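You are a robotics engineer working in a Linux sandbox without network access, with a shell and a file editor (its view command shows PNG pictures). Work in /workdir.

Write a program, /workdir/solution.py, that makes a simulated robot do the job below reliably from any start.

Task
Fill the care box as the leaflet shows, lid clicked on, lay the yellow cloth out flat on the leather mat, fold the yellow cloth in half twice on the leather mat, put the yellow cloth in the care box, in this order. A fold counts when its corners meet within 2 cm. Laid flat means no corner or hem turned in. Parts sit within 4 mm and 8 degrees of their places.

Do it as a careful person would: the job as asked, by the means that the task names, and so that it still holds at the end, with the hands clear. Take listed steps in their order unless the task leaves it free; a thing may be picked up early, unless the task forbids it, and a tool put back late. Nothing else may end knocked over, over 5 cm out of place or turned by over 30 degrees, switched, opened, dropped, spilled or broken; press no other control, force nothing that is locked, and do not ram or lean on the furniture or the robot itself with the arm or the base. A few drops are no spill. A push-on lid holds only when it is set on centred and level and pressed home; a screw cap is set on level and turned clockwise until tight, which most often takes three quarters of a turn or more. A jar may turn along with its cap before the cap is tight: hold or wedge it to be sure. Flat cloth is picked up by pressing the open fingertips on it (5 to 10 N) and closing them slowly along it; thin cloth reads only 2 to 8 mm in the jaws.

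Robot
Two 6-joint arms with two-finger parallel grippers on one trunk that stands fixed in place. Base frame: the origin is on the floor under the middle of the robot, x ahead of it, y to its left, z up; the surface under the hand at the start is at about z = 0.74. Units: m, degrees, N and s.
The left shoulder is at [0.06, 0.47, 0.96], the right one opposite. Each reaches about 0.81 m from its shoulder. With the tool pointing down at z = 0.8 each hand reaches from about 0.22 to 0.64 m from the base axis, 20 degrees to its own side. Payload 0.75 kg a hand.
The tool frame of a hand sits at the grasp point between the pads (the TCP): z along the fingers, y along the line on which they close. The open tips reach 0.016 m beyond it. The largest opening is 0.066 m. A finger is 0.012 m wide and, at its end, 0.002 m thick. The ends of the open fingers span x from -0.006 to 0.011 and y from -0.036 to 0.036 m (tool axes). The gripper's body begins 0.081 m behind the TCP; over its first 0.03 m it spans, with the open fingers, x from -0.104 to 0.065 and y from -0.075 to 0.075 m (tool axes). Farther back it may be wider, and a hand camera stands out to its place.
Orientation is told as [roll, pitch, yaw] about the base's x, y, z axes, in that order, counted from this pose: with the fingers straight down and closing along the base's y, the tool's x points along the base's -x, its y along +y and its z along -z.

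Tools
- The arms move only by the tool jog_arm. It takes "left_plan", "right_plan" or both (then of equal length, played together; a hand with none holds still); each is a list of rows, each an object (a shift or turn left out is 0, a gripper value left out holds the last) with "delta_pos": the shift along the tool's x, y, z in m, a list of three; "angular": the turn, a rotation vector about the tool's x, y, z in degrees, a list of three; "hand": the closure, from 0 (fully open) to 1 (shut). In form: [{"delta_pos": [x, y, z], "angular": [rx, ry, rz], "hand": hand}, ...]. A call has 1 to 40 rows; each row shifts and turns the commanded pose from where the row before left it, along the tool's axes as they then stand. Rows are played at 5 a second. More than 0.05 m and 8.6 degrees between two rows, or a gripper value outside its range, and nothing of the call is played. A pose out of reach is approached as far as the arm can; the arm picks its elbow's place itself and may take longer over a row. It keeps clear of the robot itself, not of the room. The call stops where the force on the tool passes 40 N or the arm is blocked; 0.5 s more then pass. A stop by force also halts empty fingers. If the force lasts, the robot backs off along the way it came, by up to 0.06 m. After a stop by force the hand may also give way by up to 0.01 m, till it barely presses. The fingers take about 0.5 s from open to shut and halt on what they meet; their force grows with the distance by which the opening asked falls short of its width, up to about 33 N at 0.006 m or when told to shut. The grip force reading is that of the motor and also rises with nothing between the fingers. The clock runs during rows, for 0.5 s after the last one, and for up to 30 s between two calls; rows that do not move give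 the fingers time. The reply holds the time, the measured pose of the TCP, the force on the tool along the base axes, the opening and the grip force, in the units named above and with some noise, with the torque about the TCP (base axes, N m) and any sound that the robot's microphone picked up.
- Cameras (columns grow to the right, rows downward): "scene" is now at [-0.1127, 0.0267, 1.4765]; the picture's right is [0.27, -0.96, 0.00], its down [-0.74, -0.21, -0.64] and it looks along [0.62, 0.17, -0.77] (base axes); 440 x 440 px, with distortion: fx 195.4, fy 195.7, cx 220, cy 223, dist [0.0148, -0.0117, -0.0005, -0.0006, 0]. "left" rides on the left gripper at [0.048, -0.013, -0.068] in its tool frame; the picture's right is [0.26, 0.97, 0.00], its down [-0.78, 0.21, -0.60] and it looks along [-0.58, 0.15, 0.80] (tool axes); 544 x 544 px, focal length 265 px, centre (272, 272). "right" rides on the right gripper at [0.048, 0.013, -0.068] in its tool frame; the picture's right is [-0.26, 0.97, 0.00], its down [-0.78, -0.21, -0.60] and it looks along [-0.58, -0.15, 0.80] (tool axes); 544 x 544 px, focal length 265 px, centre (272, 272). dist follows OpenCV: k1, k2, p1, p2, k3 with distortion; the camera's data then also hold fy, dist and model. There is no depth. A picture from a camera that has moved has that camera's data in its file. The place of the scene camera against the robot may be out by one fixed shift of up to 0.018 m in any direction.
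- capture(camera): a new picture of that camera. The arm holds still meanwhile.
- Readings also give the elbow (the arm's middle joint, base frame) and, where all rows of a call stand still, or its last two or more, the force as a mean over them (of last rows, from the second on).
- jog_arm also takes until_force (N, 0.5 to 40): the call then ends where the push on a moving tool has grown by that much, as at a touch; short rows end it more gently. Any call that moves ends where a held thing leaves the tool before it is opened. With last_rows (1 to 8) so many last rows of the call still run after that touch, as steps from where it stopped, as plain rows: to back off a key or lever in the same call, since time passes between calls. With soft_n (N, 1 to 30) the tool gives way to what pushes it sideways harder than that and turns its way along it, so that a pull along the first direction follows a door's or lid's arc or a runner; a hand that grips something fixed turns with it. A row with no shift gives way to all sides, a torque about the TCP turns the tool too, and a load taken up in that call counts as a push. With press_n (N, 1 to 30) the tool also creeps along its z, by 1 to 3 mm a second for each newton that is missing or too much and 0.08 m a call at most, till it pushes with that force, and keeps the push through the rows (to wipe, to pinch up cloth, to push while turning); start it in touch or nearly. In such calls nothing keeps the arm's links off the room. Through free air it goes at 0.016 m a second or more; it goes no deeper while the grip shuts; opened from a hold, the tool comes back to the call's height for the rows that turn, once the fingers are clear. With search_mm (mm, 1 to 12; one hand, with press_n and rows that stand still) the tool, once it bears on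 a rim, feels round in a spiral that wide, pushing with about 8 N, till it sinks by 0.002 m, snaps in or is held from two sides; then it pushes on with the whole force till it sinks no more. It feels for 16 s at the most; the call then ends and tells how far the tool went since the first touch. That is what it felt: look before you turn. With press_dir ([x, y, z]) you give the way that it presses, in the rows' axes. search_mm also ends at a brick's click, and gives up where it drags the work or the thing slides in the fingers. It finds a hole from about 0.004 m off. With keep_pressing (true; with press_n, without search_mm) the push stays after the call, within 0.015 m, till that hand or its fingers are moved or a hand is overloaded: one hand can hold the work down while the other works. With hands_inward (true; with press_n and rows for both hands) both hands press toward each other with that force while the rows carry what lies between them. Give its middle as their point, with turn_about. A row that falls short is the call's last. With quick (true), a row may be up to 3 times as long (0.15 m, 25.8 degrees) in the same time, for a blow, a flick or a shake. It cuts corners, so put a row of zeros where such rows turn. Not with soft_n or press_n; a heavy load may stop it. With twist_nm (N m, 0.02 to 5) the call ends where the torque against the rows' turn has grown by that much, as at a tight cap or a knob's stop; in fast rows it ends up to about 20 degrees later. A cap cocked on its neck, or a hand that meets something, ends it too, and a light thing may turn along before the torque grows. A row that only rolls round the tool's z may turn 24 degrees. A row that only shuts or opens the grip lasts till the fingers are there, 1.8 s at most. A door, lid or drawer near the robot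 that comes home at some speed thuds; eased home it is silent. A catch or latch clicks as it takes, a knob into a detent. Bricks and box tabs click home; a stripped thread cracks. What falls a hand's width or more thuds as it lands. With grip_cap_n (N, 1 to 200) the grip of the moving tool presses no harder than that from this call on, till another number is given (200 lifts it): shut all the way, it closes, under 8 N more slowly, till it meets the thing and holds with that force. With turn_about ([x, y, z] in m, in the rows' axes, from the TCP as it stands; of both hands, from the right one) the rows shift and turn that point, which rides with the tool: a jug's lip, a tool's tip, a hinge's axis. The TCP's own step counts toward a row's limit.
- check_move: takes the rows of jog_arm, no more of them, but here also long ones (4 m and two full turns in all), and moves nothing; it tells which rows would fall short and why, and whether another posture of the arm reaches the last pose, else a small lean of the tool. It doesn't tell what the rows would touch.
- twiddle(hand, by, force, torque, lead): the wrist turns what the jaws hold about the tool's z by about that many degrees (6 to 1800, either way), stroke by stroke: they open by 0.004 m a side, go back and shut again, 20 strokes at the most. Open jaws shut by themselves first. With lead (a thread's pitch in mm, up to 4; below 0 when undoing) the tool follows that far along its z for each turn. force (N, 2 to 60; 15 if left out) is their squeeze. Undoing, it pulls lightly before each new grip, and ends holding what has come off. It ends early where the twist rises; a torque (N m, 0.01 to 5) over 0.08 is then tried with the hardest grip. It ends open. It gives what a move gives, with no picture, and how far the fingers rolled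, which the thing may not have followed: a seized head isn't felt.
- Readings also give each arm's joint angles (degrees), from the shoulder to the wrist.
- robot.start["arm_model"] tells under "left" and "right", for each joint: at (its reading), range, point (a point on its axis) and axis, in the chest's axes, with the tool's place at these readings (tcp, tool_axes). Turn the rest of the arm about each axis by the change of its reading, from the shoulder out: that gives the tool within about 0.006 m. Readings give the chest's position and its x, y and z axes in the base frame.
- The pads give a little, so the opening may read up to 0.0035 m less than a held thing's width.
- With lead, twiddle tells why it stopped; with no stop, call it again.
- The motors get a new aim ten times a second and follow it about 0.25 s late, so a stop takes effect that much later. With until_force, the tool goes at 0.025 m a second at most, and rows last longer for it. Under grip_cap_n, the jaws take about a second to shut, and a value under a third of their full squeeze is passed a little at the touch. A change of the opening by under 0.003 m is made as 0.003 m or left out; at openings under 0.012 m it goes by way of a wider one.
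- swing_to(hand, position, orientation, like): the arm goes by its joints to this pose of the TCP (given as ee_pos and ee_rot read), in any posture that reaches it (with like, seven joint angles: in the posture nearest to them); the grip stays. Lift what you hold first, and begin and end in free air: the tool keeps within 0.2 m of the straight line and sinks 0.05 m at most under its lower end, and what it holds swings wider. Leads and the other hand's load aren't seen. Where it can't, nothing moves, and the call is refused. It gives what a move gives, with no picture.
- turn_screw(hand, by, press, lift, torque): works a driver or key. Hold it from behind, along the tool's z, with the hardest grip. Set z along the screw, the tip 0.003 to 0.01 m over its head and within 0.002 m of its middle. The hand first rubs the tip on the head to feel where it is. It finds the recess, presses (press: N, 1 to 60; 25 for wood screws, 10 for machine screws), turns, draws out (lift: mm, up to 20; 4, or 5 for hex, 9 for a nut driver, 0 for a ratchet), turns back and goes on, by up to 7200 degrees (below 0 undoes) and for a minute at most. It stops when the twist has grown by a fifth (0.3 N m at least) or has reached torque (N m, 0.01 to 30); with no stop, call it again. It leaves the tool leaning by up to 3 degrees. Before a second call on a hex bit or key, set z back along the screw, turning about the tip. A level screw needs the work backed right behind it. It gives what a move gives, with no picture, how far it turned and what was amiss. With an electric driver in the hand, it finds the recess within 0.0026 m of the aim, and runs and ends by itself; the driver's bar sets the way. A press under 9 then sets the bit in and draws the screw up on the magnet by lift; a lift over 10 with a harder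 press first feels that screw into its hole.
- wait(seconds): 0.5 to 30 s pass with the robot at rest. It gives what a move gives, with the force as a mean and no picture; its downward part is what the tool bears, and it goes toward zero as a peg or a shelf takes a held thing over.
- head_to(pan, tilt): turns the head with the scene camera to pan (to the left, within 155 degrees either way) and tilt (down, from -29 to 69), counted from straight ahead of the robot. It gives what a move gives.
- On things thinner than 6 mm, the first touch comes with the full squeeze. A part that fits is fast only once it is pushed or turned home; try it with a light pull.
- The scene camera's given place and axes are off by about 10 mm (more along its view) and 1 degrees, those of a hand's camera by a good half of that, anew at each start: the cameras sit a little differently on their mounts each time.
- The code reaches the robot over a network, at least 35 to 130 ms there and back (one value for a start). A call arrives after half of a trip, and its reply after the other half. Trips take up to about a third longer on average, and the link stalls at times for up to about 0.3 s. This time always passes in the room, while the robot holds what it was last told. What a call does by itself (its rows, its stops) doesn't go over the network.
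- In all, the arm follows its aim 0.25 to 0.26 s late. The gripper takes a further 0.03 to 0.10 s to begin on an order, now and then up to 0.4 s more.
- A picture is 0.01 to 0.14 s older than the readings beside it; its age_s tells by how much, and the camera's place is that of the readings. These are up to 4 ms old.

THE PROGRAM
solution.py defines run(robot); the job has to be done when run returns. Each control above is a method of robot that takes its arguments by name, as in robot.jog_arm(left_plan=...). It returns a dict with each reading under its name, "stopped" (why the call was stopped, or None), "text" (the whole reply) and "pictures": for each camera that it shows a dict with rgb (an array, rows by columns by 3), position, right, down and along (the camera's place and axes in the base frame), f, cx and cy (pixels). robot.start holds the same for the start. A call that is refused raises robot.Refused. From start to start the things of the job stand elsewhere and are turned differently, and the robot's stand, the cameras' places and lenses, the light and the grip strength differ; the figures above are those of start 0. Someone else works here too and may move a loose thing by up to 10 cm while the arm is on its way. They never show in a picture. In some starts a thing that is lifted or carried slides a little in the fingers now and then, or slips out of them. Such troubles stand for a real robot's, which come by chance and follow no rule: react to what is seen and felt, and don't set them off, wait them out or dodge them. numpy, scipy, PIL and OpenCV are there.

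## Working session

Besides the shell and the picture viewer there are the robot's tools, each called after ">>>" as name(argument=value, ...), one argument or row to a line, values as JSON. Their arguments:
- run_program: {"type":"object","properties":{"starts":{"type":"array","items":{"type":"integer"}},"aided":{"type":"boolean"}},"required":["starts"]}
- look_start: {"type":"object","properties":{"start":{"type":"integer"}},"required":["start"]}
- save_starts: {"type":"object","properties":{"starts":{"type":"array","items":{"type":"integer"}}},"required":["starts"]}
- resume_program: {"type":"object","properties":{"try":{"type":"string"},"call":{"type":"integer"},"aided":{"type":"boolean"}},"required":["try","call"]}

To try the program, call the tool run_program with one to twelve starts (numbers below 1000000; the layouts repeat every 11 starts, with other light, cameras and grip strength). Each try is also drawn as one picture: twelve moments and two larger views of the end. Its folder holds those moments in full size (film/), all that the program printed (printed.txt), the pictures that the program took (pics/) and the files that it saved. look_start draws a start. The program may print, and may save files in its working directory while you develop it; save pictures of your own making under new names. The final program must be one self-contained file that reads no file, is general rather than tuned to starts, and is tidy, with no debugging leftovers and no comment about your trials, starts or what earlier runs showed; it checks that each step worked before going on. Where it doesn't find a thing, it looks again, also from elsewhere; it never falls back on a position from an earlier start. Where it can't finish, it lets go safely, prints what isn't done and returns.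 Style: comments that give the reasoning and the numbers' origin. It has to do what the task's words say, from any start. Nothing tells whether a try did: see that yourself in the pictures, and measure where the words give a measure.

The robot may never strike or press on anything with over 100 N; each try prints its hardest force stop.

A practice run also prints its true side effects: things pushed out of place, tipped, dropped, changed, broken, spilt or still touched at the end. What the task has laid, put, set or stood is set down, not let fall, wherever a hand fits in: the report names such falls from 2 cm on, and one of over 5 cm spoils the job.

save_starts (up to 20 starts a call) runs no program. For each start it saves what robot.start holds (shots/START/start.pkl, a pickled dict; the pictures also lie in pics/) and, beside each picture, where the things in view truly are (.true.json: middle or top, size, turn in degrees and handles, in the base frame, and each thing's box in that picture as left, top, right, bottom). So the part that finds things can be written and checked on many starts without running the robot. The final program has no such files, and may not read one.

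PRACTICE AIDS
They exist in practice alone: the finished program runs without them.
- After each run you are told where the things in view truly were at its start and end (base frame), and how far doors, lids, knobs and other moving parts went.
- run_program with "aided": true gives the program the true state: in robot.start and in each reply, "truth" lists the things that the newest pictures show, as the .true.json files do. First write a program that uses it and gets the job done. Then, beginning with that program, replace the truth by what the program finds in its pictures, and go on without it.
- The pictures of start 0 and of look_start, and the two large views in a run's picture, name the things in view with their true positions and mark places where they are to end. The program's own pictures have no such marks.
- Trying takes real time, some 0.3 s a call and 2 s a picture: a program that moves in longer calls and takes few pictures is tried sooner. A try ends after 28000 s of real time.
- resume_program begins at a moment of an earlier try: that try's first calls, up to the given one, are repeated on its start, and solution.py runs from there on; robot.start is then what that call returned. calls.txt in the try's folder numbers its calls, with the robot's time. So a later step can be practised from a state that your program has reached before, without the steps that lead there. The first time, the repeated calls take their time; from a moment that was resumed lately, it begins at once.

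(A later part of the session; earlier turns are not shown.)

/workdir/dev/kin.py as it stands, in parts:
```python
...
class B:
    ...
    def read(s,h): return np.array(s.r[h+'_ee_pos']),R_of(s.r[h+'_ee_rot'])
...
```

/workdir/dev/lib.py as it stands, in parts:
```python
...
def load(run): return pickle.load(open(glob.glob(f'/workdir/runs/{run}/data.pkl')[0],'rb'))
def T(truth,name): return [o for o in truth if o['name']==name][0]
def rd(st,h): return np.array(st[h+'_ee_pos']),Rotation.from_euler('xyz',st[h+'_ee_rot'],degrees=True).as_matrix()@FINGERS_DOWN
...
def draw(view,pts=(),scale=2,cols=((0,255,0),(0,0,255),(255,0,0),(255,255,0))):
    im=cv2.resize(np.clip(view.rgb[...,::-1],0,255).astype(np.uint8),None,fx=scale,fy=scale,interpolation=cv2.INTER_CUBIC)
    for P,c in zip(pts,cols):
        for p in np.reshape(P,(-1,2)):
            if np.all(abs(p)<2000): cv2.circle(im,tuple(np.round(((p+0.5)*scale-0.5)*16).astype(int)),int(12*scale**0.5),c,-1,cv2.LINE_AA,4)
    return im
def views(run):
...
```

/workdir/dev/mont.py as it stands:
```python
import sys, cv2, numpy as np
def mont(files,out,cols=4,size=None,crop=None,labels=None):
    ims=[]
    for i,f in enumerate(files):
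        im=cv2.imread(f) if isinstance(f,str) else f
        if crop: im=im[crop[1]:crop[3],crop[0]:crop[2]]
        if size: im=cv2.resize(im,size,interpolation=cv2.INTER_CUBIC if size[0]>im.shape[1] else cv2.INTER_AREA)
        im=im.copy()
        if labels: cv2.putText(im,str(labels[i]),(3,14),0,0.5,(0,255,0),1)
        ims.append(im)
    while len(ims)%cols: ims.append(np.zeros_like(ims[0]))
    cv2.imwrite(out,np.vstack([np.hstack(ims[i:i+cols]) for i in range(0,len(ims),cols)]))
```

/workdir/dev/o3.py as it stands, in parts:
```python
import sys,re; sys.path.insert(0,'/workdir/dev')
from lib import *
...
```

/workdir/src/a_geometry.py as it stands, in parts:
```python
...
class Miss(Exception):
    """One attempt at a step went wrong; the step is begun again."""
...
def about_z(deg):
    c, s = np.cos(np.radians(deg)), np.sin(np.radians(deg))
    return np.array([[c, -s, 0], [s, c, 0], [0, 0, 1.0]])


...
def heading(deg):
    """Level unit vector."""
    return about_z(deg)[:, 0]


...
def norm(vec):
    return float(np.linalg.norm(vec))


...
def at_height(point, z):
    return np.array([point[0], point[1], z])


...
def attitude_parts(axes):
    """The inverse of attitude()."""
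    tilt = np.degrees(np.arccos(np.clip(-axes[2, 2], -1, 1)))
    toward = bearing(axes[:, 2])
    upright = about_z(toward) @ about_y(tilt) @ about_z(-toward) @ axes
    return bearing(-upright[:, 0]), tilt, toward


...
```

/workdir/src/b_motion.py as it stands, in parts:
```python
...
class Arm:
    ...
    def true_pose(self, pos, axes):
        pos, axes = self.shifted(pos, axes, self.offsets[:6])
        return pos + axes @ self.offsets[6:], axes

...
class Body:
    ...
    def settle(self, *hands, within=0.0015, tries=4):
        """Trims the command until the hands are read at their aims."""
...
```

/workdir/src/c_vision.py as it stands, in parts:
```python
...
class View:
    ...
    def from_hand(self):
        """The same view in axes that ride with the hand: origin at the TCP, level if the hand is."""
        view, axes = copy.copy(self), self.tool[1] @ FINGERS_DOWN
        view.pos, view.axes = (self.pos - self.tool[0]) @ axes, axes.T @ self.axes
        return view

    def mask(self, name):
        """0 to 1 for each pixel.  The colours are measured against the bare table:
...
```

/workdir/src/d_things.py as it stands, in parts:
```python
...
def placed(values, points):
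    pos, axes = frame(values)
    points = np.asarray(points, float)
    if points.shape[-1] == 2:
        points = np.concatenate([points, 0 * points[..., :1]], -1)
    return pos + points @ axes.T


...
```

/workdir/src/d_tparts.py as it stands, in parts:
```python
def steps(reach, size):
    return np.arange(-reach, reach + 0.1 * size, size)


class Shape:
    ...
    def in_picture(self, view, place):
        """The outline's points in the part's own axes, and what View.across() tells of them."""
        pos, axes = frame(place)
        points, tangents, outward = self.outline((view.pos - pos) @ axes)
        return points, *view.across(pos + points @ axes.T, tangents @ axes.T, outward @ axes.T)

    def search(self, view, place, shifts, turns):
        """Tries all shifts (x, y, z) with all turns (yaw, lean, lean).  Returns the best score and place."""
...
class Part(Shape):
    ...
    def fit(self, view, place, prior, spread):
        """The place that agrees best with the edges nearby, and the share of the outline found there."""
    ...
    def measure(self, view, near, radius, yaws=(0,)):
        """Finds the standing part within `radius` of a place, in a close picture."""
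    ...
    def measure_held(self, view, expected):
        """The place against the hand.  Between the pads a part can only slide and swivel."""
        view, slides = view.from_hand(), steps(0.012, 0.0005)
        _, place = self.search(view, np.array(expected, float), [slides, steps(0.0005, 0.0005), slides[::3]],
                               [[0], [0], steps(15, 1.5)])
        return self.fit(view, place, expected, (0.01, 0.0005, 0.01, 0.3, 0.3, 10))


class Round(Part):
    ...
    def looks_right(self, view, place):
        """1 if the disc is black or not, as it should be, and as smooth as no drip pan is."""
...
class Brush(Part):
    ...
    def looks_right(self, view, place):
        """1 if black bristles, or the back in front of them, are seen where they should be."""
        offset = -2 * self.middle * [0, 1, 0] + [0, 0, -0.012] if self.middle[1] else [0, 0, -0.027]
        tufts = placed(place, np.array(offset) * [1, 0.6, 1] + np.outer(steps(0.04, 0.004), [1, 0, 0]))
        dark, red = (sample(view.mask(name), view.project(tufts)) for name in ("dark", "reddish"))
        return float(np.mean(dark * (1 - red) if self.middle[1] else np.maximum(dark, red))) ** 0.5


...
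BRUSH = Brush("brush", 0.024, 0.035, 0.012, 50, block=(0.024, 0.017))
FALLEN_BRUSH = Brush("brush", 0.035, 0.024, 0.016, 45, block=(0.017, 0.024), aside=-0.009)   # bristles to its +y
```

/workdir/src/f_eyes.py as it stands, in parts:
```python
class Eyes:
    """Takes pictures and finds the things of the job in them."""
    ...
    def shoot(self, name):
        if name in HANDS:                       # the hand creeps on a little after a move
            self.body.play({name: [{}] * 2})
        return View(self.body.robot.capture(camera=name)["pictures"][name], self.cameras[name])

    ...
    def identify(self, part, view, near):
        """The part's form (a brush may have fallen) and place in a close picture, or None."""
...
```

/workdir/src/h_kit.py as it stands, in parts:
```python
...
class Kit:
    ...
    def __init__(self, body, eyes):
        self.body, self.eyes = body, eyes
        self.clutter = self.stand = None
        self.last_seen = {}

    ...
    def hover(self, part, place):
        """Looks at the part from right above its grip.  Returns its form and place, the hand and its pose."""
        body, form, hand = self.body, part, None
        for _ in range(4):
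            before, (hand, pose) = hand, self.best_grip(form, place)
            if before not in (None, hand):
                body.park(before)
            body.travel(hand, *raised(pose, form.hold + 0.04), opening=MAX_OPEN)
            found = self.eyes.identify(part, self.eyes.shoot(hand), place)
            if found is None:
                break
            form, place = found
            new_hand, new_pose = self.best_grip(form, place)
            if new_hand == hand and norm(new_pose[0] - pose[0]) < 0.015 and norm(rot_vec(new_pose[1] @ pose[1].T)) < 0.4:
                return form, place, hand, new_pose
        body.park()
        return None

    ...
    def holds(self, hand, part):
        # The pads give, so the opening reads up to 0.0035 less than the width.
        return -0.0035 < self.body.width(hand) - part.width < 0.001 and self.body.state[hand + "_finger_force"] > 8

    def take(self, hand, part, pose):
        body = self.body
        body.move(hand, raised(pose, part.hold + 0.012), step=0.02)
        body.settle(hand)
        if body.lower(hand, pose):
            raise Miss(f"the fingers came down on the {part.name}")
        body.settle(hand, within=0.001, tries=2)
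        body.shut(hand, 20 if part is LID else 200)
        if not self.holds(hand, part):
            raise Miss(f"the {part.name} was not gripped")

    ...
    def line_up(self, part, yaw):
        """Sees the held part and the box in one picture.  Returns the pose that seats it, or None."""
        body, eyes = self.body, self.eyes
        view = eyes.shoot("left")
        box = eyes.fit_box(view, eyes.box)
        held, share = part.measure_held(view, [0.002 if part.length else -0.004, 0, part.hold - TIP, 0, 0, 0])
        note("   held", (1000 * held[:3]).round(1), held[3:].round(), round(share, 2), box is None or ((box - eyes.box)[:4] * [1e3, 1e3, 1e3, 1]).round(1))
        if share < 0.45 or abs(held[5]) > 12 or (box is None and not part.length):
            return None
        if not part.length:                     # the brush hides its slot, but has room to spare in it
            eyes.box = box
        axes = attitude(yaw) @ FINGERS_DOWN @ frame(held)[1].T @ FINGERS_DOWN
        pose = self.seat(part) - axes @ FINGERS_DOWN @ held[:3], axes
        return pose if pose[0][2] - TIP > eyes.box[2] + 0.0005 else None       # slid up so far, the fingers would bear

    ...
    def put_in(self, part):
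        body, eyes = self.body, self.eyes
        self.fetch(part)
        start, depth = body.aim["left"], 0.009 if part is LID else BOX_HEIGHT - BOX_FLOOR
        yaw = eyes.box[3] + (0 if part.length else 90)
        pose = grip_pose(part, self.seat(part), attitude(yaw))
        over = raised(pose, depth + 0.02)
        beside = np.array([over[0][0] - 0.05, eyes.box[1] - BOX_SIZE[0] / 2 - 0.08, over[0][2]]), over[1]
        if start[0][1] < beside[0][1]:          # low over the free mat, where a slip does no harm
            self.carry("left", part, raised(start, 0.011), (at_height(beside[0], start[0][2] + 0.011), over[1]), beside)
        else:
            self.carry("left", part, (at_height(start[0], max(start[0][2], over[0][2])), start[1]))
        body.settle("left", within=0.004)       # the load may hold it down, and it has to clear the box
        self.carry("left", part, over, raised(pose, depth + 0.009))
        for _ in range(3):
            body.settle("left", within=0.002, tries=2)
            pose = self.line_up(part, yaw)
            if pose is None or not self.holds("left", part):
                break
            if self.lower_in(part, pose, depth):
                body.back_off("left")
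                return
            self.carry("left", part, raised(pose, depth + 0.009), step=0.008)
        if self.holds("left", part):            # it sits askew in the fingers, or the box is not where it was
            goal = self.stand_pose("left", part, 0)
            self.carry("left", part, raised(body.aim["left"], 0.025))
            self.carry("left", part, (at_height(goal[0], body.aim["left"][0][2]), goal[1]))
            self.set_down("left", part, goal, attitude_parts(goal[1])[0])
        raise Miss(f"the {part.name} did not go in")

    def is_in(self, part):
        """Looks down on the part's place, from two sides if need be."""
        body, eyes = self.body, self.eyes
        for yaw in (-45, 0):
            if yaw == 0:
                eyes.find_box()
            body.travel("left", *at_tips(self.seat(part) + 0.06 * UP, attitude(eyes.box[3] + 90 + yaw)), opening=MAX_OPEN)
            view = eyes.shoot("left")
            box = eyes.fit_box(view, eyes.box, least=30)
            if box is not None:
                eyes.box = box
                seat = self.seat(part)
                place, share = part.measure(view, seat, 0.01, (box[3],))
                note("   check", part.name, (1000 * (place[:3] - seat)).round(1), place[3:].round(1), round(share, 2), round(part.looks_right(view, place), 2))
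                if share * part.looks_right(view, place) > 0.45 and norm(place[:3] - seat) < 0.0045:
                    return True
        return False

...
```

```bash
cd /workdir; for d in runs/102_start* runs/111_start*; do echo -n "== ${d##*/} "; awk '/IN lid/{f=1} /KIT DONE/{exit} f' $d/notes.txt | grep "held\|hook\|down\|check\|again" | sed 's/  */ /g; s/^[0-9]* //; s/\[ /[/g' | cut -c1-75 | head -6 | tr '\n' '|'; echo; done; python3 - <<'E'
import sys; sys.path.insert(0,'/workdir/dev')
from lib import *
d,V=views('102_start1'); ims=[];lab=[]
for p in d['pics']:
    t=[o for o in p['truth'] or [] if o['name']=='polish brush']; b=[o for o in p['truth'] or [] if o['name']=='care box']
    if p['n'] in (286,297,357,424,437,489): 
        ims.append(p['rgb'][...,::-1].copy()); lab.append(str(p['n']))
        if t and b:
            rel=(np.array(t[0]['centre'])-b[0]['centre'])@about_z(b[0]['yaw']); print(p['n'],(1000*rel).round(1),t[0]['yaw']-b[0]['yaw'],t[0].get('tilt'))
d5,V=views('102_start5')
for p in d5['pics']:
    t=[o for o in p['truth'] or [] if o['name']=='polish brush']
    if 230<p['n']<345 and t: print(p['n'],p['cam'],p['tag'],t[0]['centre'],t[0]['yaw'],t[0].get('tilt'))
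    if 240<p['n']<300 and p['cam']!='scene' and 'hover' in p['tag']: ims.append(p['rgb'][...,::-1].copy()); lab.append('5: %d'%p['n'])
mont(ims[:10],'/workdir/dev/m.png',cols=5,size=(380,380),labels=lab[:10])
E
```

```text
== 102_start0 held [1.8 -0.3 -3.3] [1. 0. -1.] 0.7 [0. 0.7 1. -0.1]|hook [2.5 0.7 3.3]|down [1.1 0.9 -0.1]|check brush [0.5 1.2 0.8] [270.5 0.4 0.6] 0.83 1.0|
== 102_start1 held [8. -0.4 -10. ] [-0. -0. 1.] 0.8 [0.3 -0.2 0.1 0.1]|hook [1.5 0.1 4.2]|down [4.4 -0. 11.8]|held [9.9 -0.5 -9.7] [0. -1. 2.] 0.79 [0.1 -0.1 0.5 0.1]|hook [1.5 0.5 4.6]|down [3.7 0.5 12.4]|
== 102_start10 held [-0.9 -0.1 -0.4] [-0. 0. -0.] 0.79 [0.4 0.5 0.6 -0.1]|hook [3.6 1.1 7.8]|held [-0.9 -0.1 -0.2] [-0. 0. 0.] 0.8 [0.6 -0.5 0.2 -0.1]|hook [2.3 0.1 7.6]|held [-0.9 -0.1 -0.3] [-0. 0. 0.] 0.82 [0.3 0.6 0.9 -0.1]|hook [-0.6 1.6 0.9]|
== 102_start3 held [4.9 -0.2 -7. ] [0. 0. -3.] 0.71 [-0.1 -0.4 -0.4 0.1]|hook [-0.3 -0.9 4.9]|down [0.2 -0.9 1.6]|check brush [0.2 2. 0.9] [270. 0.7 0.9] 0.83 1.0|
== 102_start4 held [-1.2 0.1 -8.3] [-0. 0. -11.] 0.63 True|hook [2.7 0. 2.6]|down [3.2 0.5 2.6]|check brush [3.7 1.4 4.5] [267.1 0.3 0.1] 0.74 1.0|check brush [3.8 5.8 1.5] [268.2 -0.2 0.6] 0.54 1.0|held [3.4 0.1 -2.5] [-0. -0. 2.] 0.62 True|
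== 102_start5 STOP 252 in row 13 (right hand): the held thing left the tool|the brush slipped; trying again|the brush was not gripped; trying again|the brush was not gripped; trying again|the brush was not gripped; trying again|the brush was not gripped; trying again|
== 102_start6 held [-2.1 0.7 -6.4] [-0. -0. -7.] 0.61 [0.4 1. 0.9 -0.1]|hook [0.9 1.3 2.8]|down [2.1 1.7 2.3]|check brush [0.8 1.4 2.1] [270.4 0.3 0.7] 0.9 1.0|
== 102_start7 held [3.3 -0.2 -2.4] [0. 1. 0.] 0.79 [-0.4 0.8 0.1 -0.3]|hook [3.5 -0.5 7.9]|held [5.8 0.1 -3.2] [0. 0. 1.] 0.74 [-0.2 0.4 0. -0. ]|hook [-0. -0.5 0.2]|down [0.7 -0.6 1.6]|check brush [1.6 2.8 1.8] [270.1 0.1 0.7] 0.89 1.0|
== 102_start8 held [-0.4 -0.3 -0.2] [0. 0. 1.] 0.74 [0.8 0.8 0.7 -0. ]|hook [1.8 -0.1 2.8]|down [1.8 -0.1 3.1]|check brush [0.4 0.3 0.1] [269.8 0.5 0.8] 0.93 1.0|
== 102_start9 held [-3. -0. -1.3] [1. -0. -3.] 0.7 [0.5 1.7 1.2 -0.1]|hook [0.5 0.4 -0.8]|down [2.3 0.7 -0.1]|check brush [1.7 -1.5 2.3] [269.6 0.3 0.6] 0.89 1.0|
== 111_start9 
286 [ 49.3 106.8  36. ] 180.0 2
297 [ 37.3 106.4  42. ] 180.0 1
357 [ 48.3 107.8  40. ] 180.0 0
424 [ 49.4 104.8  28. ] 180.0 6
437 [ 40.3 106.5  13. ] 180.0 0
489 [ 36.3 105.3  20. ] 0.0 10
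233 left lace_box find_box look [0.608, -0.087, 0.757] 102.0 0
235 scene ll look_round overview [0.608, -0.087, 0.757] 102.0 0
236 scene es look_round overview [0.608, -0.087, 0.757] 102.0 0
239 right fetch find hover [0.608, -0.087, 0.757] 102.0 0
258 scene _box find_box overview [0.489, -0.007, 0.753] 29.0 88
261 left lace_box find_box look [0.489, -0.007, 0.753] 29.0 88
263 scene ll look_round overview [0.489, -0.007, 0.753] 29.0 88
264 scene es look_round overview [0.489, -0.007, 0.753] 29.0 88
267 right fetch find hover [0.489, -0.007, 0.753] 29.0 88
270 right fetch find hover [0.489, -0.007, 0.753] 29.0 88
287 scene _box find_box overview [0.486, 0.002, 0.753] 26.0 87
290 left lace_box find_box look [0.486, 0.002, 0.753] 26.0 87
292 scene ll look_round overview [0.486, 0.002, 0.753] 26.0 87
293 scene es look_round overview [0.486, 0.002, 0.753] 26.0 87
296 right fetch find hover [0.486, 0.002, 0.753] 26.0 87
299 right fetch find hover [0.486, 0.002, 0.753] 26.0 87
302 right fetch find hover [0.486, 0.002, 0.753] 26.0 87
306 right places wide_views look [0.486, 0.002, 0.753] 26.0 87
309 right places wide_views look [0.486, 0.002, 0.753] 26.0 87
313 left places wide_views look [0.486, 0.002, 0.753] 26.0 87
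317 left places wide_views look [0.486, 0.002, 0.753] 26.0 87
319 scene es look_round overview [0.486, 0.002, 0.753] 26.0 87
322 right fetch find hover [0.486, 0.002, 0.753] 26.0 87
325 right fetch find hover [0.486, 0.002, 0.753] 26.0 87
344 scene _box find_box overview [0.487, 0.009, 0.754] 30.0 87awk: fatal: cannot open file `runs/111_start9/notes.txt' for reading: No such file or directory
```

View /workdir/dev/m.png

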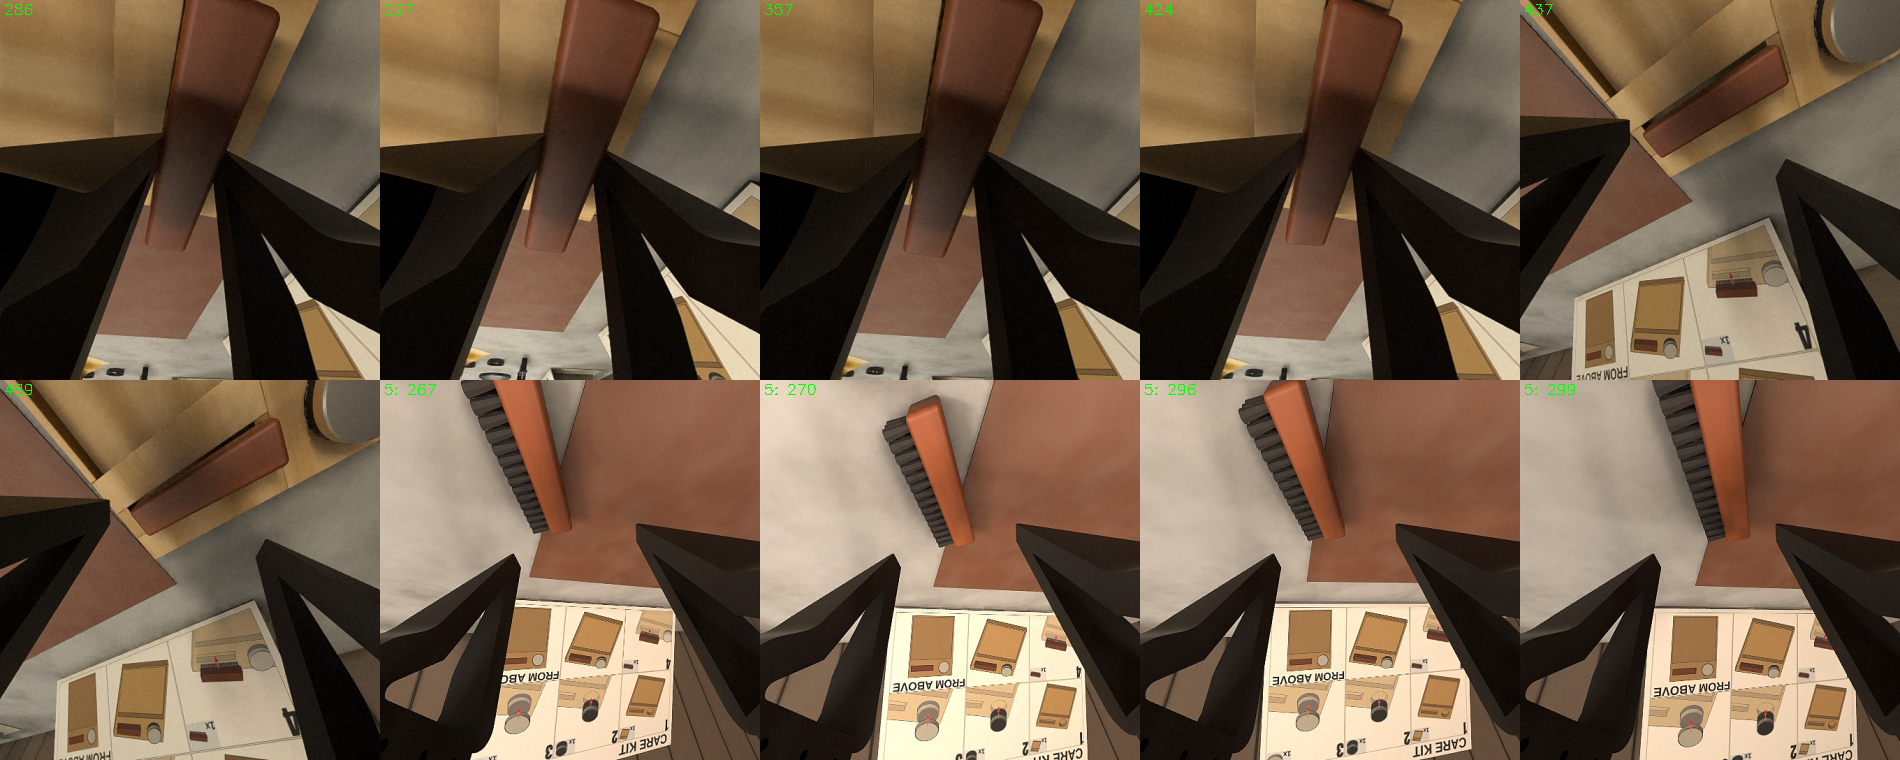

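```bash
cd /workdir; grep -n "def measure_held" -B2 -A26 src/d_tparts.py | cut -c1-170; grep -n "^class Brush" -A48 src/d_tparts.py | cut -c1-170; grep -n "^def fit" -A22 src/*.py | cut -c1-170; python3 - <<'E'
import sys; sys.path.insert(0,'/workdir/dev')
from lib import *
d=load('102_start5')
for l in d['log']:
    if 270<l['n']<282 or 246<l['n']<254: print(l['n'],l['h'],l['read'][0],np.round(attitude_parts(l['read'][1])),l['o'],str(l['stop'])[:40],l['rows'])
E
sed -n 276,280p runs/102_start5/calls.txt; ls runs/102_start5/
```

```text
94-        return self.fit(view, place, prior, (0.01, 0.01, 0.001, 5, 0.3, 0.3))
95-
96:    def measure_held(self, view, expected):
97-        """The place against the hand.  Between the pads a part can only slide and swivel."""
98-        view, slides = view.from_hand(), steps(0.012, 0.0005)
99-        _, place = self.search(view, np.array(expected, float), [slides, steps(0.0005, 0.0005), slides[::3]],
100-                               [[0], [0], steps(15, 1.5)])
101-        return self.fit(view, place, expected, (0.01, 0.0005, 0.01, 0.3, 0.3, 10))
102-
103-
104-class Round(Part):
105-    """The tin, known by the black disc of polish, or its lid, known by its edges."""
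106-
107-    def __init__(self, *sizes, disc, black):
108-        super().__init__(*sizes)
109-        self.disc, self.black = disc, black
110-
111-    def top(self):
112-        return circle((0, 0), self.disc, 0.0, 90)
113-
114-    def outline(self, eye):
115-        points, outward = self.top()
116-        if not self.black:              # the near side of the lid's lower edge
117-            low, _ = circle((0, 0), self.width / 2, -self.height, 90)
118-            near = ((eye - low) * outward).sum(1) > 0.1 * norm(eye)
119-            points, outward = np.r_[points, low[near]], np.r_[outward, outward[near]]
120-        return points, np.cross(UP, outward), outward
121-
122-    def inner(self, view, place):
151:class Brush(Part):
152-    """The brush, known by its red-brown back: a block with rounded edges."""
153-
154-    length, rounding = 0.106, 0.003
155-
156-    def __init__(self, *sizes, block, aside=0.0):
157-        super().__init__(*sizes)
158-        self.block = np.array([self.length, *block])
159-        self.middle = np.array([0, aside, -block[1] / 2])
160-
161-    def top(self):
162-        return rectangle(self.middle[:2], self.block[:2] - 0.001, 0.0, 0.002)
163-
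164-    def outline(self, eye):
165-        """The block's silhouette runs along the edges between a face that is seen and one that is not."""
166-        eye, half, rows = eye - self.middle, self.block / 2 - self.rounding, []
167-        for along, first, second in ((0, 1, 2), (1, 2, 0), (2, 0, 1)):
168-            for a, b in itertools.product((1, -1), repeat=2):
169-                if (a * eye[first] > half[first]) != (b * eye[second] > half[second]):
170-                    tangent, point = np.eye(3)[along], np.zeros(3)
171-                    point[[first, second]] = a * half[first], b * half[second]
172-                    normal = unit(np.cross(tangent, eye - point))
173-                    normal *= np.sign(normal @ point)
174-                    rows += [(self.middle + point + s * tangent + self.rounding * normal, tangent, normal)
175-                             for s in np.linspace(-half[along], half[along], 25 if along == 0 else 10)]
176-        return tuple(np.array(column) for column in zip(*rows))
177-
178-    def inner(self, view, place):
179-        return view.mask("reddish")
180-
181-    def match(self, view, area, z):
182-        return 2 * cv2.GaussianBlur(view.flatten(view.mask("brush"), area, z - 0.008), (0, 0), 0.02 / area.cell)
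183-
184-    def looks_right(self, view, place):
185-        """1 if black bristles, or the back in front of them, are seen where they should be."""
186-        offset = -2 * self.middle * [0, 1, 0] + [0, 0, -0.012] if self.middle[1] else [0, 0, -0.027]
187-        tufts = placed(place, np.array(offset) * [1, 0.6, 1] + np.outer(steps(0.04, 0.004), [1, 0, 0]))
188-        dark, red = (sample(view.mask(name), view.project(tufts)) for name in ("dark", "reddish"))
189-        return float(np.mean(dark * (1 - red) if self.middle[1] else np.maximum(dark, red))) ** 0.5
190-
191-
192-BOX = BoxTop()
193-# The tin and the brush stand 0.020 and 0.017 out of the box, so the fingers stay above it.
194-TIN = Round("tin", 0.052, 0.038, 0.014, 50, disc=0.024, black=True)
195-LID = Round("lid", 0.057, 0.011, 0.009, 40, disc=0.0277, black=False)
196-BRUSH = Brush("brush", 0.024, 0.035, 0.012, 50, block=(0.024, 0.017))
197-FALLEN_BRUSH = Brush("brush", 0.035, 0.024, 0.016, 45, block=(0.017, 0.024), aside=-0.009)   # bristles to its +y
247 right [ 0.61  -0.094  0.785] [59. 29. 65.] {} None 1
248 right [ 0.611 -0.094  0.782] [59. 29. 64.] {} None 1
249 right [ 0.611 -0.094  0.78 ] [59. 29. 65.] {} None 1
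250 right [ 0.611 -0.093  0.78 ] [59. 29. 65.] {'grip_cap_n': 200} None 1
251 right [ 0.611 -0.093  0.78 ] [59. 29. 65.] {} None 1
252 right [0.424 0.04  0.788] [54. 28. 56.] {} stopped in row 13 (right hand): the held 13
253 left [0.331 0.464 1.082] [  1.   1. -84.] {} None 1
271 right [ 0.49  -0.007  0.809] [26. 14. 32.] {} None 2
272 right [ 0.487 -0.006  0.804] [26. 14. 32.] {} None 1
273 right [ 0.485 -0.01   0.799] [26. 14. 30.] {} None 1
274 right [ 0.486 -0.009  0.803] [26. 14. 30.] {} None 1
275 right [ 0.486 -0.008  0.788] [26. 14. 31.] {} None 2
276 right [ 0.486 -0.008  0.781] [26. 14. 30.] {} None 1
277 right [ 0.486 -0.008  0.782] [26. 14. 30.] {} None 1
278 right [ 0.487 -0.009  0.782] [26. 14. 30.] {} None 1
279 right [ 0.487 -0.009  0.779] [26. 14. 30.] {} None 1
280 right [ 0.488 -0.01   0.778] [26. 14. 30.] {'grip_cap_n': 200} None 1
281 right [ 0.488 -0.01   0.778] [26. 14. 30.] {} None 1
276 334.4 s jog_arm
277 335.2 s jog_arm
278 336.0 s jog_arm
279 336.8 s jog_arm
280 338.3 s jog_arm
calls.txt
data.pkl
film
film.png
notes.txt
pics
printed.txt
solution.py
```

```bash
cd /workdir; sed -n 55,94p src/d_tparts.py | cut -c1-170; cat > dev/o4.py <<'E'
import sys,re; sys.path.insert(0,'/workdir/dev')
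from lib import *
rows=[]
for r in sorted(glob.glob('/workdir/runs/102_*'))+sorted(glob.glob('/workdir/runs/10[01]_*'))+sorted(glob.glob('/workdir/runs/9[6-9]_*')):
    n=r.split('/')[-1]
    if not os.path.exists(r+'/data.pkl'): continue
    try: d,V=views(n)
    except Exception as e: continue
    st=int(n.split('start')[1]); k=0
    for i,p in enumerate(d['pics']):
        if 'line_up' in p['tag'] and abs(p['state']['left_width']-0.023)<0.003 and p['truth']:
            t=[o for o in p['truth'] if o['name']=='polish brush']; b=[o for o in p['truth'] if o['name']=='care box']
            if not t or not b or k>1: continue
            k+=1; v=V(i); A=Arm('left',d['start']); A.offsets=d['cal']['off']['left']; pos,ax=A.true_pose(*rd(p['state'],'left'))
            m=d['cal']['mat']; true=placed(m,np.array(t[0]['centre'])+0.0175*UP-[0.455,0.195+0.05*(st%11==8),0.742]); th=(ax@FINGERS_DOWN).T@(true-pos)
            exp=[0.002,0,BRUSH.hold-TIP,0,0,0]; out=[]
            for sz in (0.01,0.002,0.001,0.0005):
                vh=v.from_hand(); sl=steps(0.012,0.0005)
                _,pl=BRUSH.search(vh,np.array(exp,float),[sl,steps(0.0005,0.0005),sl[::3] if sz>0.005 else [0]],[[0],[0],steps(15,1.5)])
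                h,sh=BRUSH.fit(vh,pl,exp,(0.01,0.0005,sz,0.3,0.3,10)); out.append([1000*(h[0]-th[0]),1000*(h[2]-th[2]),h[5],sh])
            rows.append(out); print(n,p['n'],(1000*th).round(1),'tilt',t[0].get('tilt'),*[np.round(o,1) for o in out[::2]])
R=np.array(rows); print(R.mean(0)); print(R.std(0))
E
sed -i 's/^import sys,re;/import sys,re,os;/' dev/o4.py; python3 dev/o4.py 2>&1 | tail -45; grep -n "right_width\|width" runs/102_start5/printed.txt | head -3
```

```text
        self.name, self.width, self.height = name, width, height
        self.hold = hold                # the fingertips grip this far below the top
        self.steepest = steepest        # the lean at which the hand camera nears the table

    def top_match(self, view, area, z, yaws=(0,)):
        """For each yaw and each place of the area, how well the top's edge shows there (up to 1)."""
        fields = view.edge_field(area, z)
        half, scores = int(np.hypot(self.width, self.length or 0) / 2 / area.cell) + 3, []
        for yaw in yaws:
            points, normals = (v @ about_z(yaw).T for v in self.top())
            cells = tuple(np.round(points[:, :2] / area.cell).astype(int).T + half)
            twice, score = 2 * np.arctan2(normals[:, 1], normals[:, 0]), 0
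            for field, weights in zip(fields, (np.cos(twice), np.sin(twice))):
                kernel = np.zeros((2 * half + 1,) * 2, np.float32)
                np.add.at(kernel, cells, weights / len(weights))
                score = score + cv2.filter2D(field, -1, kernel, borderType=cv2.BORDER_CONSTANT)
            scores.append(score)
        return np.array(scores)

    def fit(self, view, place, prior, spread):
        """The place that agrees best with the edges nearby, and the share of the outline found there."""
        for reach in (4, 3, 2):
            points, at, normals, seen = self.in_picture(view, place)
            pixels, strength = view.edge_search(at, normals, reach, self.inner(view, place), view.mask("any"))
            found = seen & (strength > 2.5)
            edges = Edges((points[found], pixels[found], normals[found]))
            place = solve(place, np.array(prior, float), 3 * np.array(spread),
                          [(range(6), lambda values: edges.misses(view, values))], 0.3 * reach)
        return place, (abs(edges.misses(view, place)) < 1).sum() / max(seen.sum(), 0.7 * len(seen))

    def measure(self, view, near, radius, yaws=(0,)):
        """Finds the standing part within `radius` of a place, in a close picture."""
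        area = Area.around(near, radius + max(self.width, self.length or 0) / 2, 0.001)
        scores = self.top_match(view, area, near[2], yaws) + self.match(view, area, near[2])
        scores *= np.linalg.norm(area.points(near[2]) - near[:3], axis=2) < radius
        turn, row, col = np.unravel_index(scores.argmax(), scores.shape)
        prior = np.array([*area.place(row, col), near[2], yaws[turn], 0, 0])
        _, place = self.search(view, prior, [steps(0.012, 0.00075)] * 2 + [steps(0.002, 0.002)],
                               [steps(4, 2) if self.length else [0], [0], [0]])
        return self.fit(view, place, prior, (0.01, 0.01, 0.001, 5, 0.3, 0.3))
102_start0 269 [ 0.2  0.2 -2.3] tilt 0 [ 1.6 -1.1 -1.4  0.7] [-1.  -0.1 -2.4  0.8]
102_start1 286 [ 0.1  2.  -7.1] tilt 2 [ 7.9 -2.9  1.3  0.8] [4.  1.6 3.1 0.8]
102_start1 297 [ 1.2  1.8 -6.7] tilt 1 [ 8.8 -3.   1.9  0.8] [2.4 2.2 2.6 0.7]
102_start10 265 [-0.2  1.3 -1.4] tilt 0 [-0.8  0.9 -0.1  0.8] [-1.1 -1.8 -3.5  0.8]
102_start10 274 [ 0.2  2.3 -0.7] tilt 0 [-1.1  0.6  0.   0.8] [-1.4 -2.9 -4.2  0.7]
102_start3 274 [ 3.9  0.4 -3. ] tilt 1 [ 1.  -4.  -2.5  0.7] [ 0.7 -1.3  0.3  0.8]
102_start4 281 [-1.3 -0.5 -0.7] tilt 1 [  0.   -7.6 -10.6   0.6] [2.3 0.  0.4 0.8]
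102_start4 325 [-2.3 -0.1  3.7] tilt 8 [ 5.7 -6.3  2.4  0.6] [ 5.7 -6.3  2.3  0.6]
102_start6 274 [-0.5  0.9 -1.3] tilt 0 [-1.7 -5.1 -7.3  0.6] [-3.2 -1.8 -4.7  0.7]
102_start7 309 [ 1.5  0.2 -2.1] tilt 0 [ 1.8 -0.4  0.4  0.8] [ 1.8 -0.4  0.3  0.8]
102_start7 315 [ 1.3  0.3 -2. ] tilt 1 [ 4.5 -1.1  1.   0.7] [ 4.5 -1.1  1.   0.7]
102_start8 285 [-0.9  1.8 -1.1] tilt 0 [0.5 0.9 0.8 0.7] [ 2.8 -0.   1.6  0.7]
102_start9 304 [-0.5  0.   0.5] tilt 0 [-2.5 -1.8 -3.1  0.7] [ 3.2 -4.7 -2.2  0.8]
[[ 1.974 -2.371 -1.31   0.726]
 [ 1.614 -1.195 -0.276  0.737]
 [ 1.585 -1.284 -0.407  0.739]
 [ 1.572 -1.348 -0.47   0.754]]
[[3.492 2.643 3.649 0.067]
 [2.459 2.265 2.387 0.059]
 [2.521 2.268 2.559 0.064]
 [2.522 2.25  2.519 0.064]]
```

```bash
cd /workdir; python3 - <<'E'
import sys; sys.path.insert(0,'/workdir/dev')
from lib import *
d,V=views('102_start5'); A=Arm('right',d['start']); A.offsets=d['cal']['off']['right']; m=d['cal']['mat']; print(m)
for l in d['log']:
    if l['n'] in (279,281,336,338,362,364) and l['h']=='right':
        p,a=A.true_pose(*l['read']); print(l['n'],p+TIP*a[:,2]-m[:3]+[0.455,0.195,0.742],np.round(attitude_parts(a)))
ims=[]
for i,p in enumerate(d['pics']):
    if p['n'] in(270,):
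        v=V(i); t=T(p['truth'],'polish brush'); print(t)
        e=Eyes.__new__(Eyes); e.mat=m; e.box=d['cal']['box']; 
        print(e.identify(BRUSH,v,np.array([0.489,-0.007,0.764,29,0,0])))
E
grep -n "def identify" -A22 src/f_eyes.py | cut -c1-160; ls runs/102_start5/film; grep -h "FALLEN\|fallen" dev/*.py | head -5
```

```text
[0.459 0.199 0.741 0.535]
279 [0.489 0.003 0.765] [28. 17. 28.]
281 [0.489 0.003 0.765] [28. 17. 28.]
336 [0.484 0.015 0.766] [29. 18. 29.]
338 [0.486 0.015 0.767] [29. 18. 28.]
362 [0.483 0.013 0.764] [29. 17. 29.]
364 [0.483 0.013 0.765] [29. 17. 28.]
{'name': 'polish brush', 'centre': [0.489, -0.007, 0.753], 'size': [0.106, 0.024, 0.035], 'yaw': 29.0, 'tilt': 88, 'foot_top_z': [0.739, 0.767]}
(<lib.Brush object at 0x7f0f618caba0>, array([ 0.488,  0.005,  0.773, 29.455,  0.103,  0.526]))
131:    def identify(self, part, view, near):
132-        """The part's form (a brush may have fallen) and place in a close picture, or None."""
133-        area, best = Area.around(near, 0.11, 0.0015), (0.0, None)
134-        score = part.match(view, area, near[2]) * (np.linalg.norm(area.points(near[2]) - near[:3], axis=2) < 0.05)
135-        spot = area.place(*np.unravel_index(score.argmax(), score.shape))
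136-        forms = ((BRUSH, 180), (FALLEN_BRUSH, 360)) if part.length else ((part, 1),)
137-        ground, lifts = self.ground(spot), [0]
138-        if sample(view.mask("cloth"), view.project(circle(spot, 0.045, ground, 24)[0])).mean() > 0.4:
139-            lifts += [0.008, 0.016, 0.024]      # it may lie on the cloth,
140-        if ground > self.mat[2] + 0.01:
141-            lifts += [-0.009, -0.017, 0.011]    # in a recess, or on the tin
142-        for lift in lifts:
143-            for form, turn in forms:
144-                place, share = form.measure(view, at_height(spot, ground + form.height + lift), 0.035, range(0, turn, 4))
145-                share *= form.looks_right(view, place)
146-                if share > best[0] + 0.1 * (lift != 0):
147-                    best = share, (form, place)
148-            if best[0] > 0.7:
149-                break
150-        self.best=best[0]
151-        return best[1] if best[0] > (0.7 if part is TIN else 0.45) else None
00_0s.png
01_53s.png
02_83s.png
03_119s.png
04_188s.png
05_242s.png
06_320s.png
07_352s.png
08_418s.png
09_448s.png
10_476s.png
11_516s.png
        out+=' | %s %s'%(name[0],None if f is None else ('F' if f[0] is FALLEN_BRUSH else '')+str((1000*(f[1]-t)[:3]).round().astype(int))+'%.1f'%f[0].looks_right(V(i),f[1]))
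    for form,turn in ((BRUSH,180),(FALLEN_BRUSH,360)):
        if f is None or norm(err)>4.5 or (f[0] is FALLEN_BRUSH)!=(o['tilt']>45): print(r[5:],i,part.name,'tilt',o['tilt'],t,f and (f[0] is FALLEN_BRUSH,err.round(1)))
```

```bash
cd /workdir; python3 - <<'E'
p='src/f_eyes.py'; s=open(p).read()
s=s.replace('''    def identify(self, part, view, near):
        """The part's form (a brush may have fallen) and place in a close picture, or None."""''','''    def identify(self, part, view, near, doubted=None):
        """The part's form (a brush may have fallen) and place in a close picture, or None.

        A `doubted` form has to fit much better than the other one.
        """''')
s=s.replace('''                if share > best[0] + 0.1 * (lift != 0):''','''                if share > 0.5 and form is doubted and part.length:
                    share = 0.5 + 0.1 * (share - 0.5)
                if share > best[0] + 0.1 * (lift != 0):''')
open(p,'w').write(s)
p='src/d_tparts.py'; s=open(p).read()
s=s.replace('''    def measure_held(self, view, expected):
        """The place against the hand.  Between the pads a part can only slide and swivel."""
        view, slides = view.from_hand(), steps(0.012, 0.0005)
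        _, place = self.search(view, np.array(expected, float), [slides, steps(0.0005, 0.0005), slides[::3]],
                               [[0], [0], steps(15, 1.5)])
        return self.fit(view, place, expected, (0.01, 0.0005, 0.01, 0.3, 0.3, 10))
''','''    def measure_held(self, view, along=-0.004, sunk=0.0, play=0.012):
        """The place against the hand.  Between the pads a part can only slide and swivel."""
        view, expected = view.from_hand(), np.array([along, 0, self.hold - TIP + sunk, 0, 0, 0])
        _, place = self.search(view, expected, [steps(0.012, 0.0005), steps(0.0005, 0.0005), steps(play, 0.0015)],
                               [[0], [0], steps(15, 1.5)])
        return self.fit(view, place, expected, (0.01, 0.0005, 0.7 * play, 0.3, 0.3, 10))
''')
s=s.replace('''    def inner(self, view, place):
        return view.mask("reddish")
''','''    def measure_held(self, view):
        """Seen along its length, a slide looks much like a swivel or a rise, so small changes count as noise."""
        held, share = super().measure_held(view, 0.001, 0.004, 0.0045)
        expected, noise = [0.001, 0, self.hold - TIP + 0.002, 0, 0, 0], np.array([0.003, 0, 0.002, 0, 0, 4])
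        return held - np.clip(held - expected, -noise, noise), share

    def inner(self, view, place):
        return view.mask("reddish")
''')
open(p,'w').write(s)
p='src/h_kit.py'; s=open(p).read()
s=s.replace("part.measure_held(view, [0.002 if part.length else -0.004, 0, part.hold - TIP, 0, 0, 0])","part.measure_held(view)")
s=s.replace("self.clutter = self.stand = None\n","self.clutter = self.stand = self.missed = None\n")
s=s.replace("found = self.eyes.identify(part, self.eyes.shoot(hand), place)","found = self.eyes.identify(part, self.eyes.shoot(hand), place, self.missed)")
s=s.replace('''        if not self.holds(hand, part):
            raise Miss(f"the {part.name} was not gripped")''','''        self.missed = None if self.holds(hand, part) else part       # seen from its bristles' side, a fallen brush seems to stand
        if self.missed:
            raise Miss(f"the {part.name} was not gripped")''')
s=s.replace("if share * part.looks_right(view, place) > 0.45 and norm(place[:3] - seat) < 0.0045:","if share * part.looks_right(view, place) > 0.45 and norm((place[:3] - seat) * [1, 1, 0.5]) < 0.0045:")
s=s.replace('''        for _ in range(3):
            body.settle("left", within=0.002, tries=2)
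            pose = self.line_up(part, yaw)
            if pose is None or not self.holds("left", part):
                break
''','''        for along in (0, 0, 0.003, -0.003) if part.length else (0, 0, 0):       # the brush's lengthwise place is the least sure
            body.settle("left", within=0.002, tries=2)
            pose = self.line_up(part, yaw)
            if pose is None or not self.holds("left", part):
                break
            pose = pose[0] + along * heading(yaw), pose[1]
''')
open(p,'w').write(s)
s=open('dev/o4.py').read()
s=s[:s.index("            exp=[0.002")]+'''            h,sh=BRUSH.measure_held(v); out=[1000*(h[0]-th[0]),1000*(h[2]-th[2]),h[5],sh]
            rows.append(out); print(n,p['n'],(1000*th).round(1),'tilt',t[0].get('tilt'),np.round(out,1))
R=np.array(rows); print(R.mean(0)); print(R.std(0))
d,V=views('102_start5'); e=Eyes.__new__(Eyes); e.mat=d['cal']['mat']; e.box=d['cal']['box']
for i,p in enumerate(d['pics']):
    if p['n']>260 and 'hover' in p['tag']:
        t=T(p['truth'],'polish brush'); near=np.array([*t['centre'][:2],0.764,29,0,0]); o=[]
        for dbt in (None,BRUSH):
            f=e.identify(BRUSH,V(i),near,dbt); o+=[f and ('fallen' if f[0] is FALLEN_BRUSH else 'up', (1000*(f[1][:2]-near[:2])).round().tolist()),round(e.best,2)]
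        print(p['n'],o)
'''
open('dev/o4.py','w').write(s)
E
python3 dev/o4.py 2>&1 | tail -32
```

```text
102_start0 269 [ 0.2  0.2 -2.3] tilt 0 [0.8 0.3 0.  0.7]
102_start1 286 [ 0.1  2.  -7.1] tilt 2 [1.6 4.4 0.  0.6]
102_start1 297 [ 1.2  1.8 -6.7] tilt 1 [-0.2  4.4  0.   0.9]
102_start10 265 [-0.2  1.3 -1.4] tilt 0 [ 1.2 -0.6  0.   0.8]
102_start10 274 [ 0.2  2.3 -0.7] tilt 0 [ 0.8 -1.3  0.   0.8]
102_start3 274 [ 3.9  0.4 -3. ] tilt 1 [-2.4  0.7  0.   0.8]
102_start4 281 [-1.3 -0.5 -0.7] tilt 1 [ 2.3 -1.6 -2.   0.7]
102_start4 325 [-2.3 -0.1  3.7] tilt 8 [ 3.5 -5.7  1.2  0.6]
102_start6 274 [-0.5  0.9 -1.3] tilt 0 [ 0.7 -1.9 -2.4  0.6]
102_start7 309 [ 1.5  0.2 -2.1] tilt 0 [1.7 0.1 0.  0.8]
102_start7 315 [ 1.3  0.3 -2. ] tilt 1 [0.6 0.  0.  0.8]
102_start8 285 [-0.9  1.8 -1.1] tilt 0 [ 1.9 -0.9  0.   0.7]
102_start9 304 [-0.5  0.   0.5] tilt 0 [-0.5 -2.5  0.   0.8]
[ 0.908 -0.358 -0.251  0.727]
[1.39  2.563 0.915 0.081]
267 [('up', [-4.0, 3.0]), np.float64(0.48), ('up', [-4.0, 3.0]), np.float64(0.48)]
270 [('up', [-1.0, 12.0]), np.float64(0.49), ('up', [-1.0, 12.0]), np.float64(0.49)]
296 [None, np.float64(0.43), None, np.float64(0.43)]
299 [('up', [-5.0, 9.0]), np.float64(0.51), ('up', [-5.0, 9.0]), np.float64(0.5)]
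302 [None, np.float64(0.41), None, np.float64(0.41)]
322 [('up', [-6.0, 11.0]), np.float64(0.6), ('up', [-6.0, 11.0]), np.float64(0.51)]
325 [('up', [-1.0, 13.0]), np.float64(0.58), ('up', [-1.0, 13.0]), np.float64(0.51)]
353 [('up', [-6.0, 5.0]), np.float64(0.54), ('up', [-6.0, 5.0]), np.float64(0.5)]
379 [('up', [0.0, 14.0]), np.float64(0.62), ('up', [0.0, 14.0]), np.float64(0.51)]
383 [('up', [-2.0, 13.0]), np.float64(0.49), ('up', [-2.0, 13.0]), np.float64(0.49)]
412 [('up', [-1.0, 14.0]), np.float64(0.68), ('up', [-1.0, 14.0]), np.float64(0.52)]
```

```bash
cd /workdir; sed -n 1,52p src/d_tparts.py | tail -32 | cut -c1-170; cat > dev/o5.py <<'E'
import sys,re,os; sys.path.insert(0,'/workdir/dev')
from lib import *
d,V=views('102_start5'); m=d['cal']['mat']; ims=[]
for i,p in enumerate(d['pics']):
    if p['n'] in (267,270,299,325,412):
        t=T(p['truth'],'polish brush'); v=V(i); c=placed(m,at_height(t['centre'],0.765)-[0.455,0.195,0.742])
        pl,sh=FALLEN_BRUSH.measure(v,c,0.035,range(0,360,4)); tr=np.r_[c,t['yaw']+180,0,0]
        p2,s2=FALLEN_BRUSH.fit(v,tr,tr,(0.01,0.01,0.001,5,0.3,0.3))
        print(p['n'],(1000*(pl[:3]-c)).round(),pl[3].round(),round(sh,2),round(FALLEN_BRUSH.looks_right(v,pl),2),'| from truth',(1000*(p2[:3]-c)).round(),p2[3].round(),round(s2,2),round(FALLEN_BRUSH.looks_right(v,p2),2))
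        ims.append(draw(v,[FALLEN_BRUSH.in_picture(v,pl)[1],FALLEN_BRUSH.in_picture(v,p2)[1]],scale=1)[:300,100:400])
mont(ims,'/workdir/dev/m.png',cols=5,size=(380,380),labels=['']*5)
E
python3 dev/o5.py
```

```text
        """Tries all shifts (x, y, z) with all turns (yaw, lean, lean).  Returns the best score and place."""
        cos, sin = view.edge_field()
        inner, best = self.inner(view, place), (-1.0, place)
        shifts = np.array(list(itertools.product(*shifts)))
        for turn in itertools.product(*turns):
            turned = place + np.r_[0, 0, 0, turn]
            points, _, normals, _ = self.in_picture(view, turned)
            at = view.project(placed(turned, points) + shifts[:, None])
            twice = 2 * np.arctan2(normals[:, 1], normals[:, 0])
            scores = ((sample(cos, at) * np.cos(twice) + sample(sin, at) * np.sin(twice))
                      * sample(inner, at - 3 * normals)).mean(1)
            if scores.max() > best[0]:
                best = scores.max(), turned + np.r_[shifts[scores.argmax()], 0, 0, 0]
        return best


class BoxTop(Shape):
    def outline(self, eye):
        points, outward = (np.concatenate(part) for part in zip(BOX_EDGES, RECESS_EDGES))
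        return points, np.cross(UP, outward), outward

    def align(self, view, box, within, turn, either_way=False):
        """The score and place of the best match near a box.  Its two ends differ only in the recesses."""
        shifts, turns = [steps(within, 0.001)] * 2 + [[0]], [steps(turn, turn / 4), [0], [0]]
        return max((self.search(view, box + [0, 0, 0, flip, 0, 0], shifts, turns)
                    for flip in (0, 180)[:1 + either_way]), key=lambda found: found[0])


class Part(Shape):
    """A part of the kit."""

    length = None
267 [-10.  12.   5.] 30.0 0.89 0.02 | from truth [ 3.  1. -1.] 210.0 0.66 0.77
270 [-20.   7.   9.] 30.0 0.57 0.03 | from truth [ 0. -0.  1.] 209.0 0.59 0.69
299 [-16.   8.  12.] 26.0 0.75 0.02 | from truth [ 7.  3. -4.] 206.0 0.6 0.83
325 [-6. 13.  2.] 26.0 0.69 0.03 | from truth [ 0. -0.  2.] 206.0 0.79 0.74
412 [-8. 13.  3.] 29.0 0.73 0.07 | from truth [ 0. -1.  2.] 210.0 0.66 0.81
```

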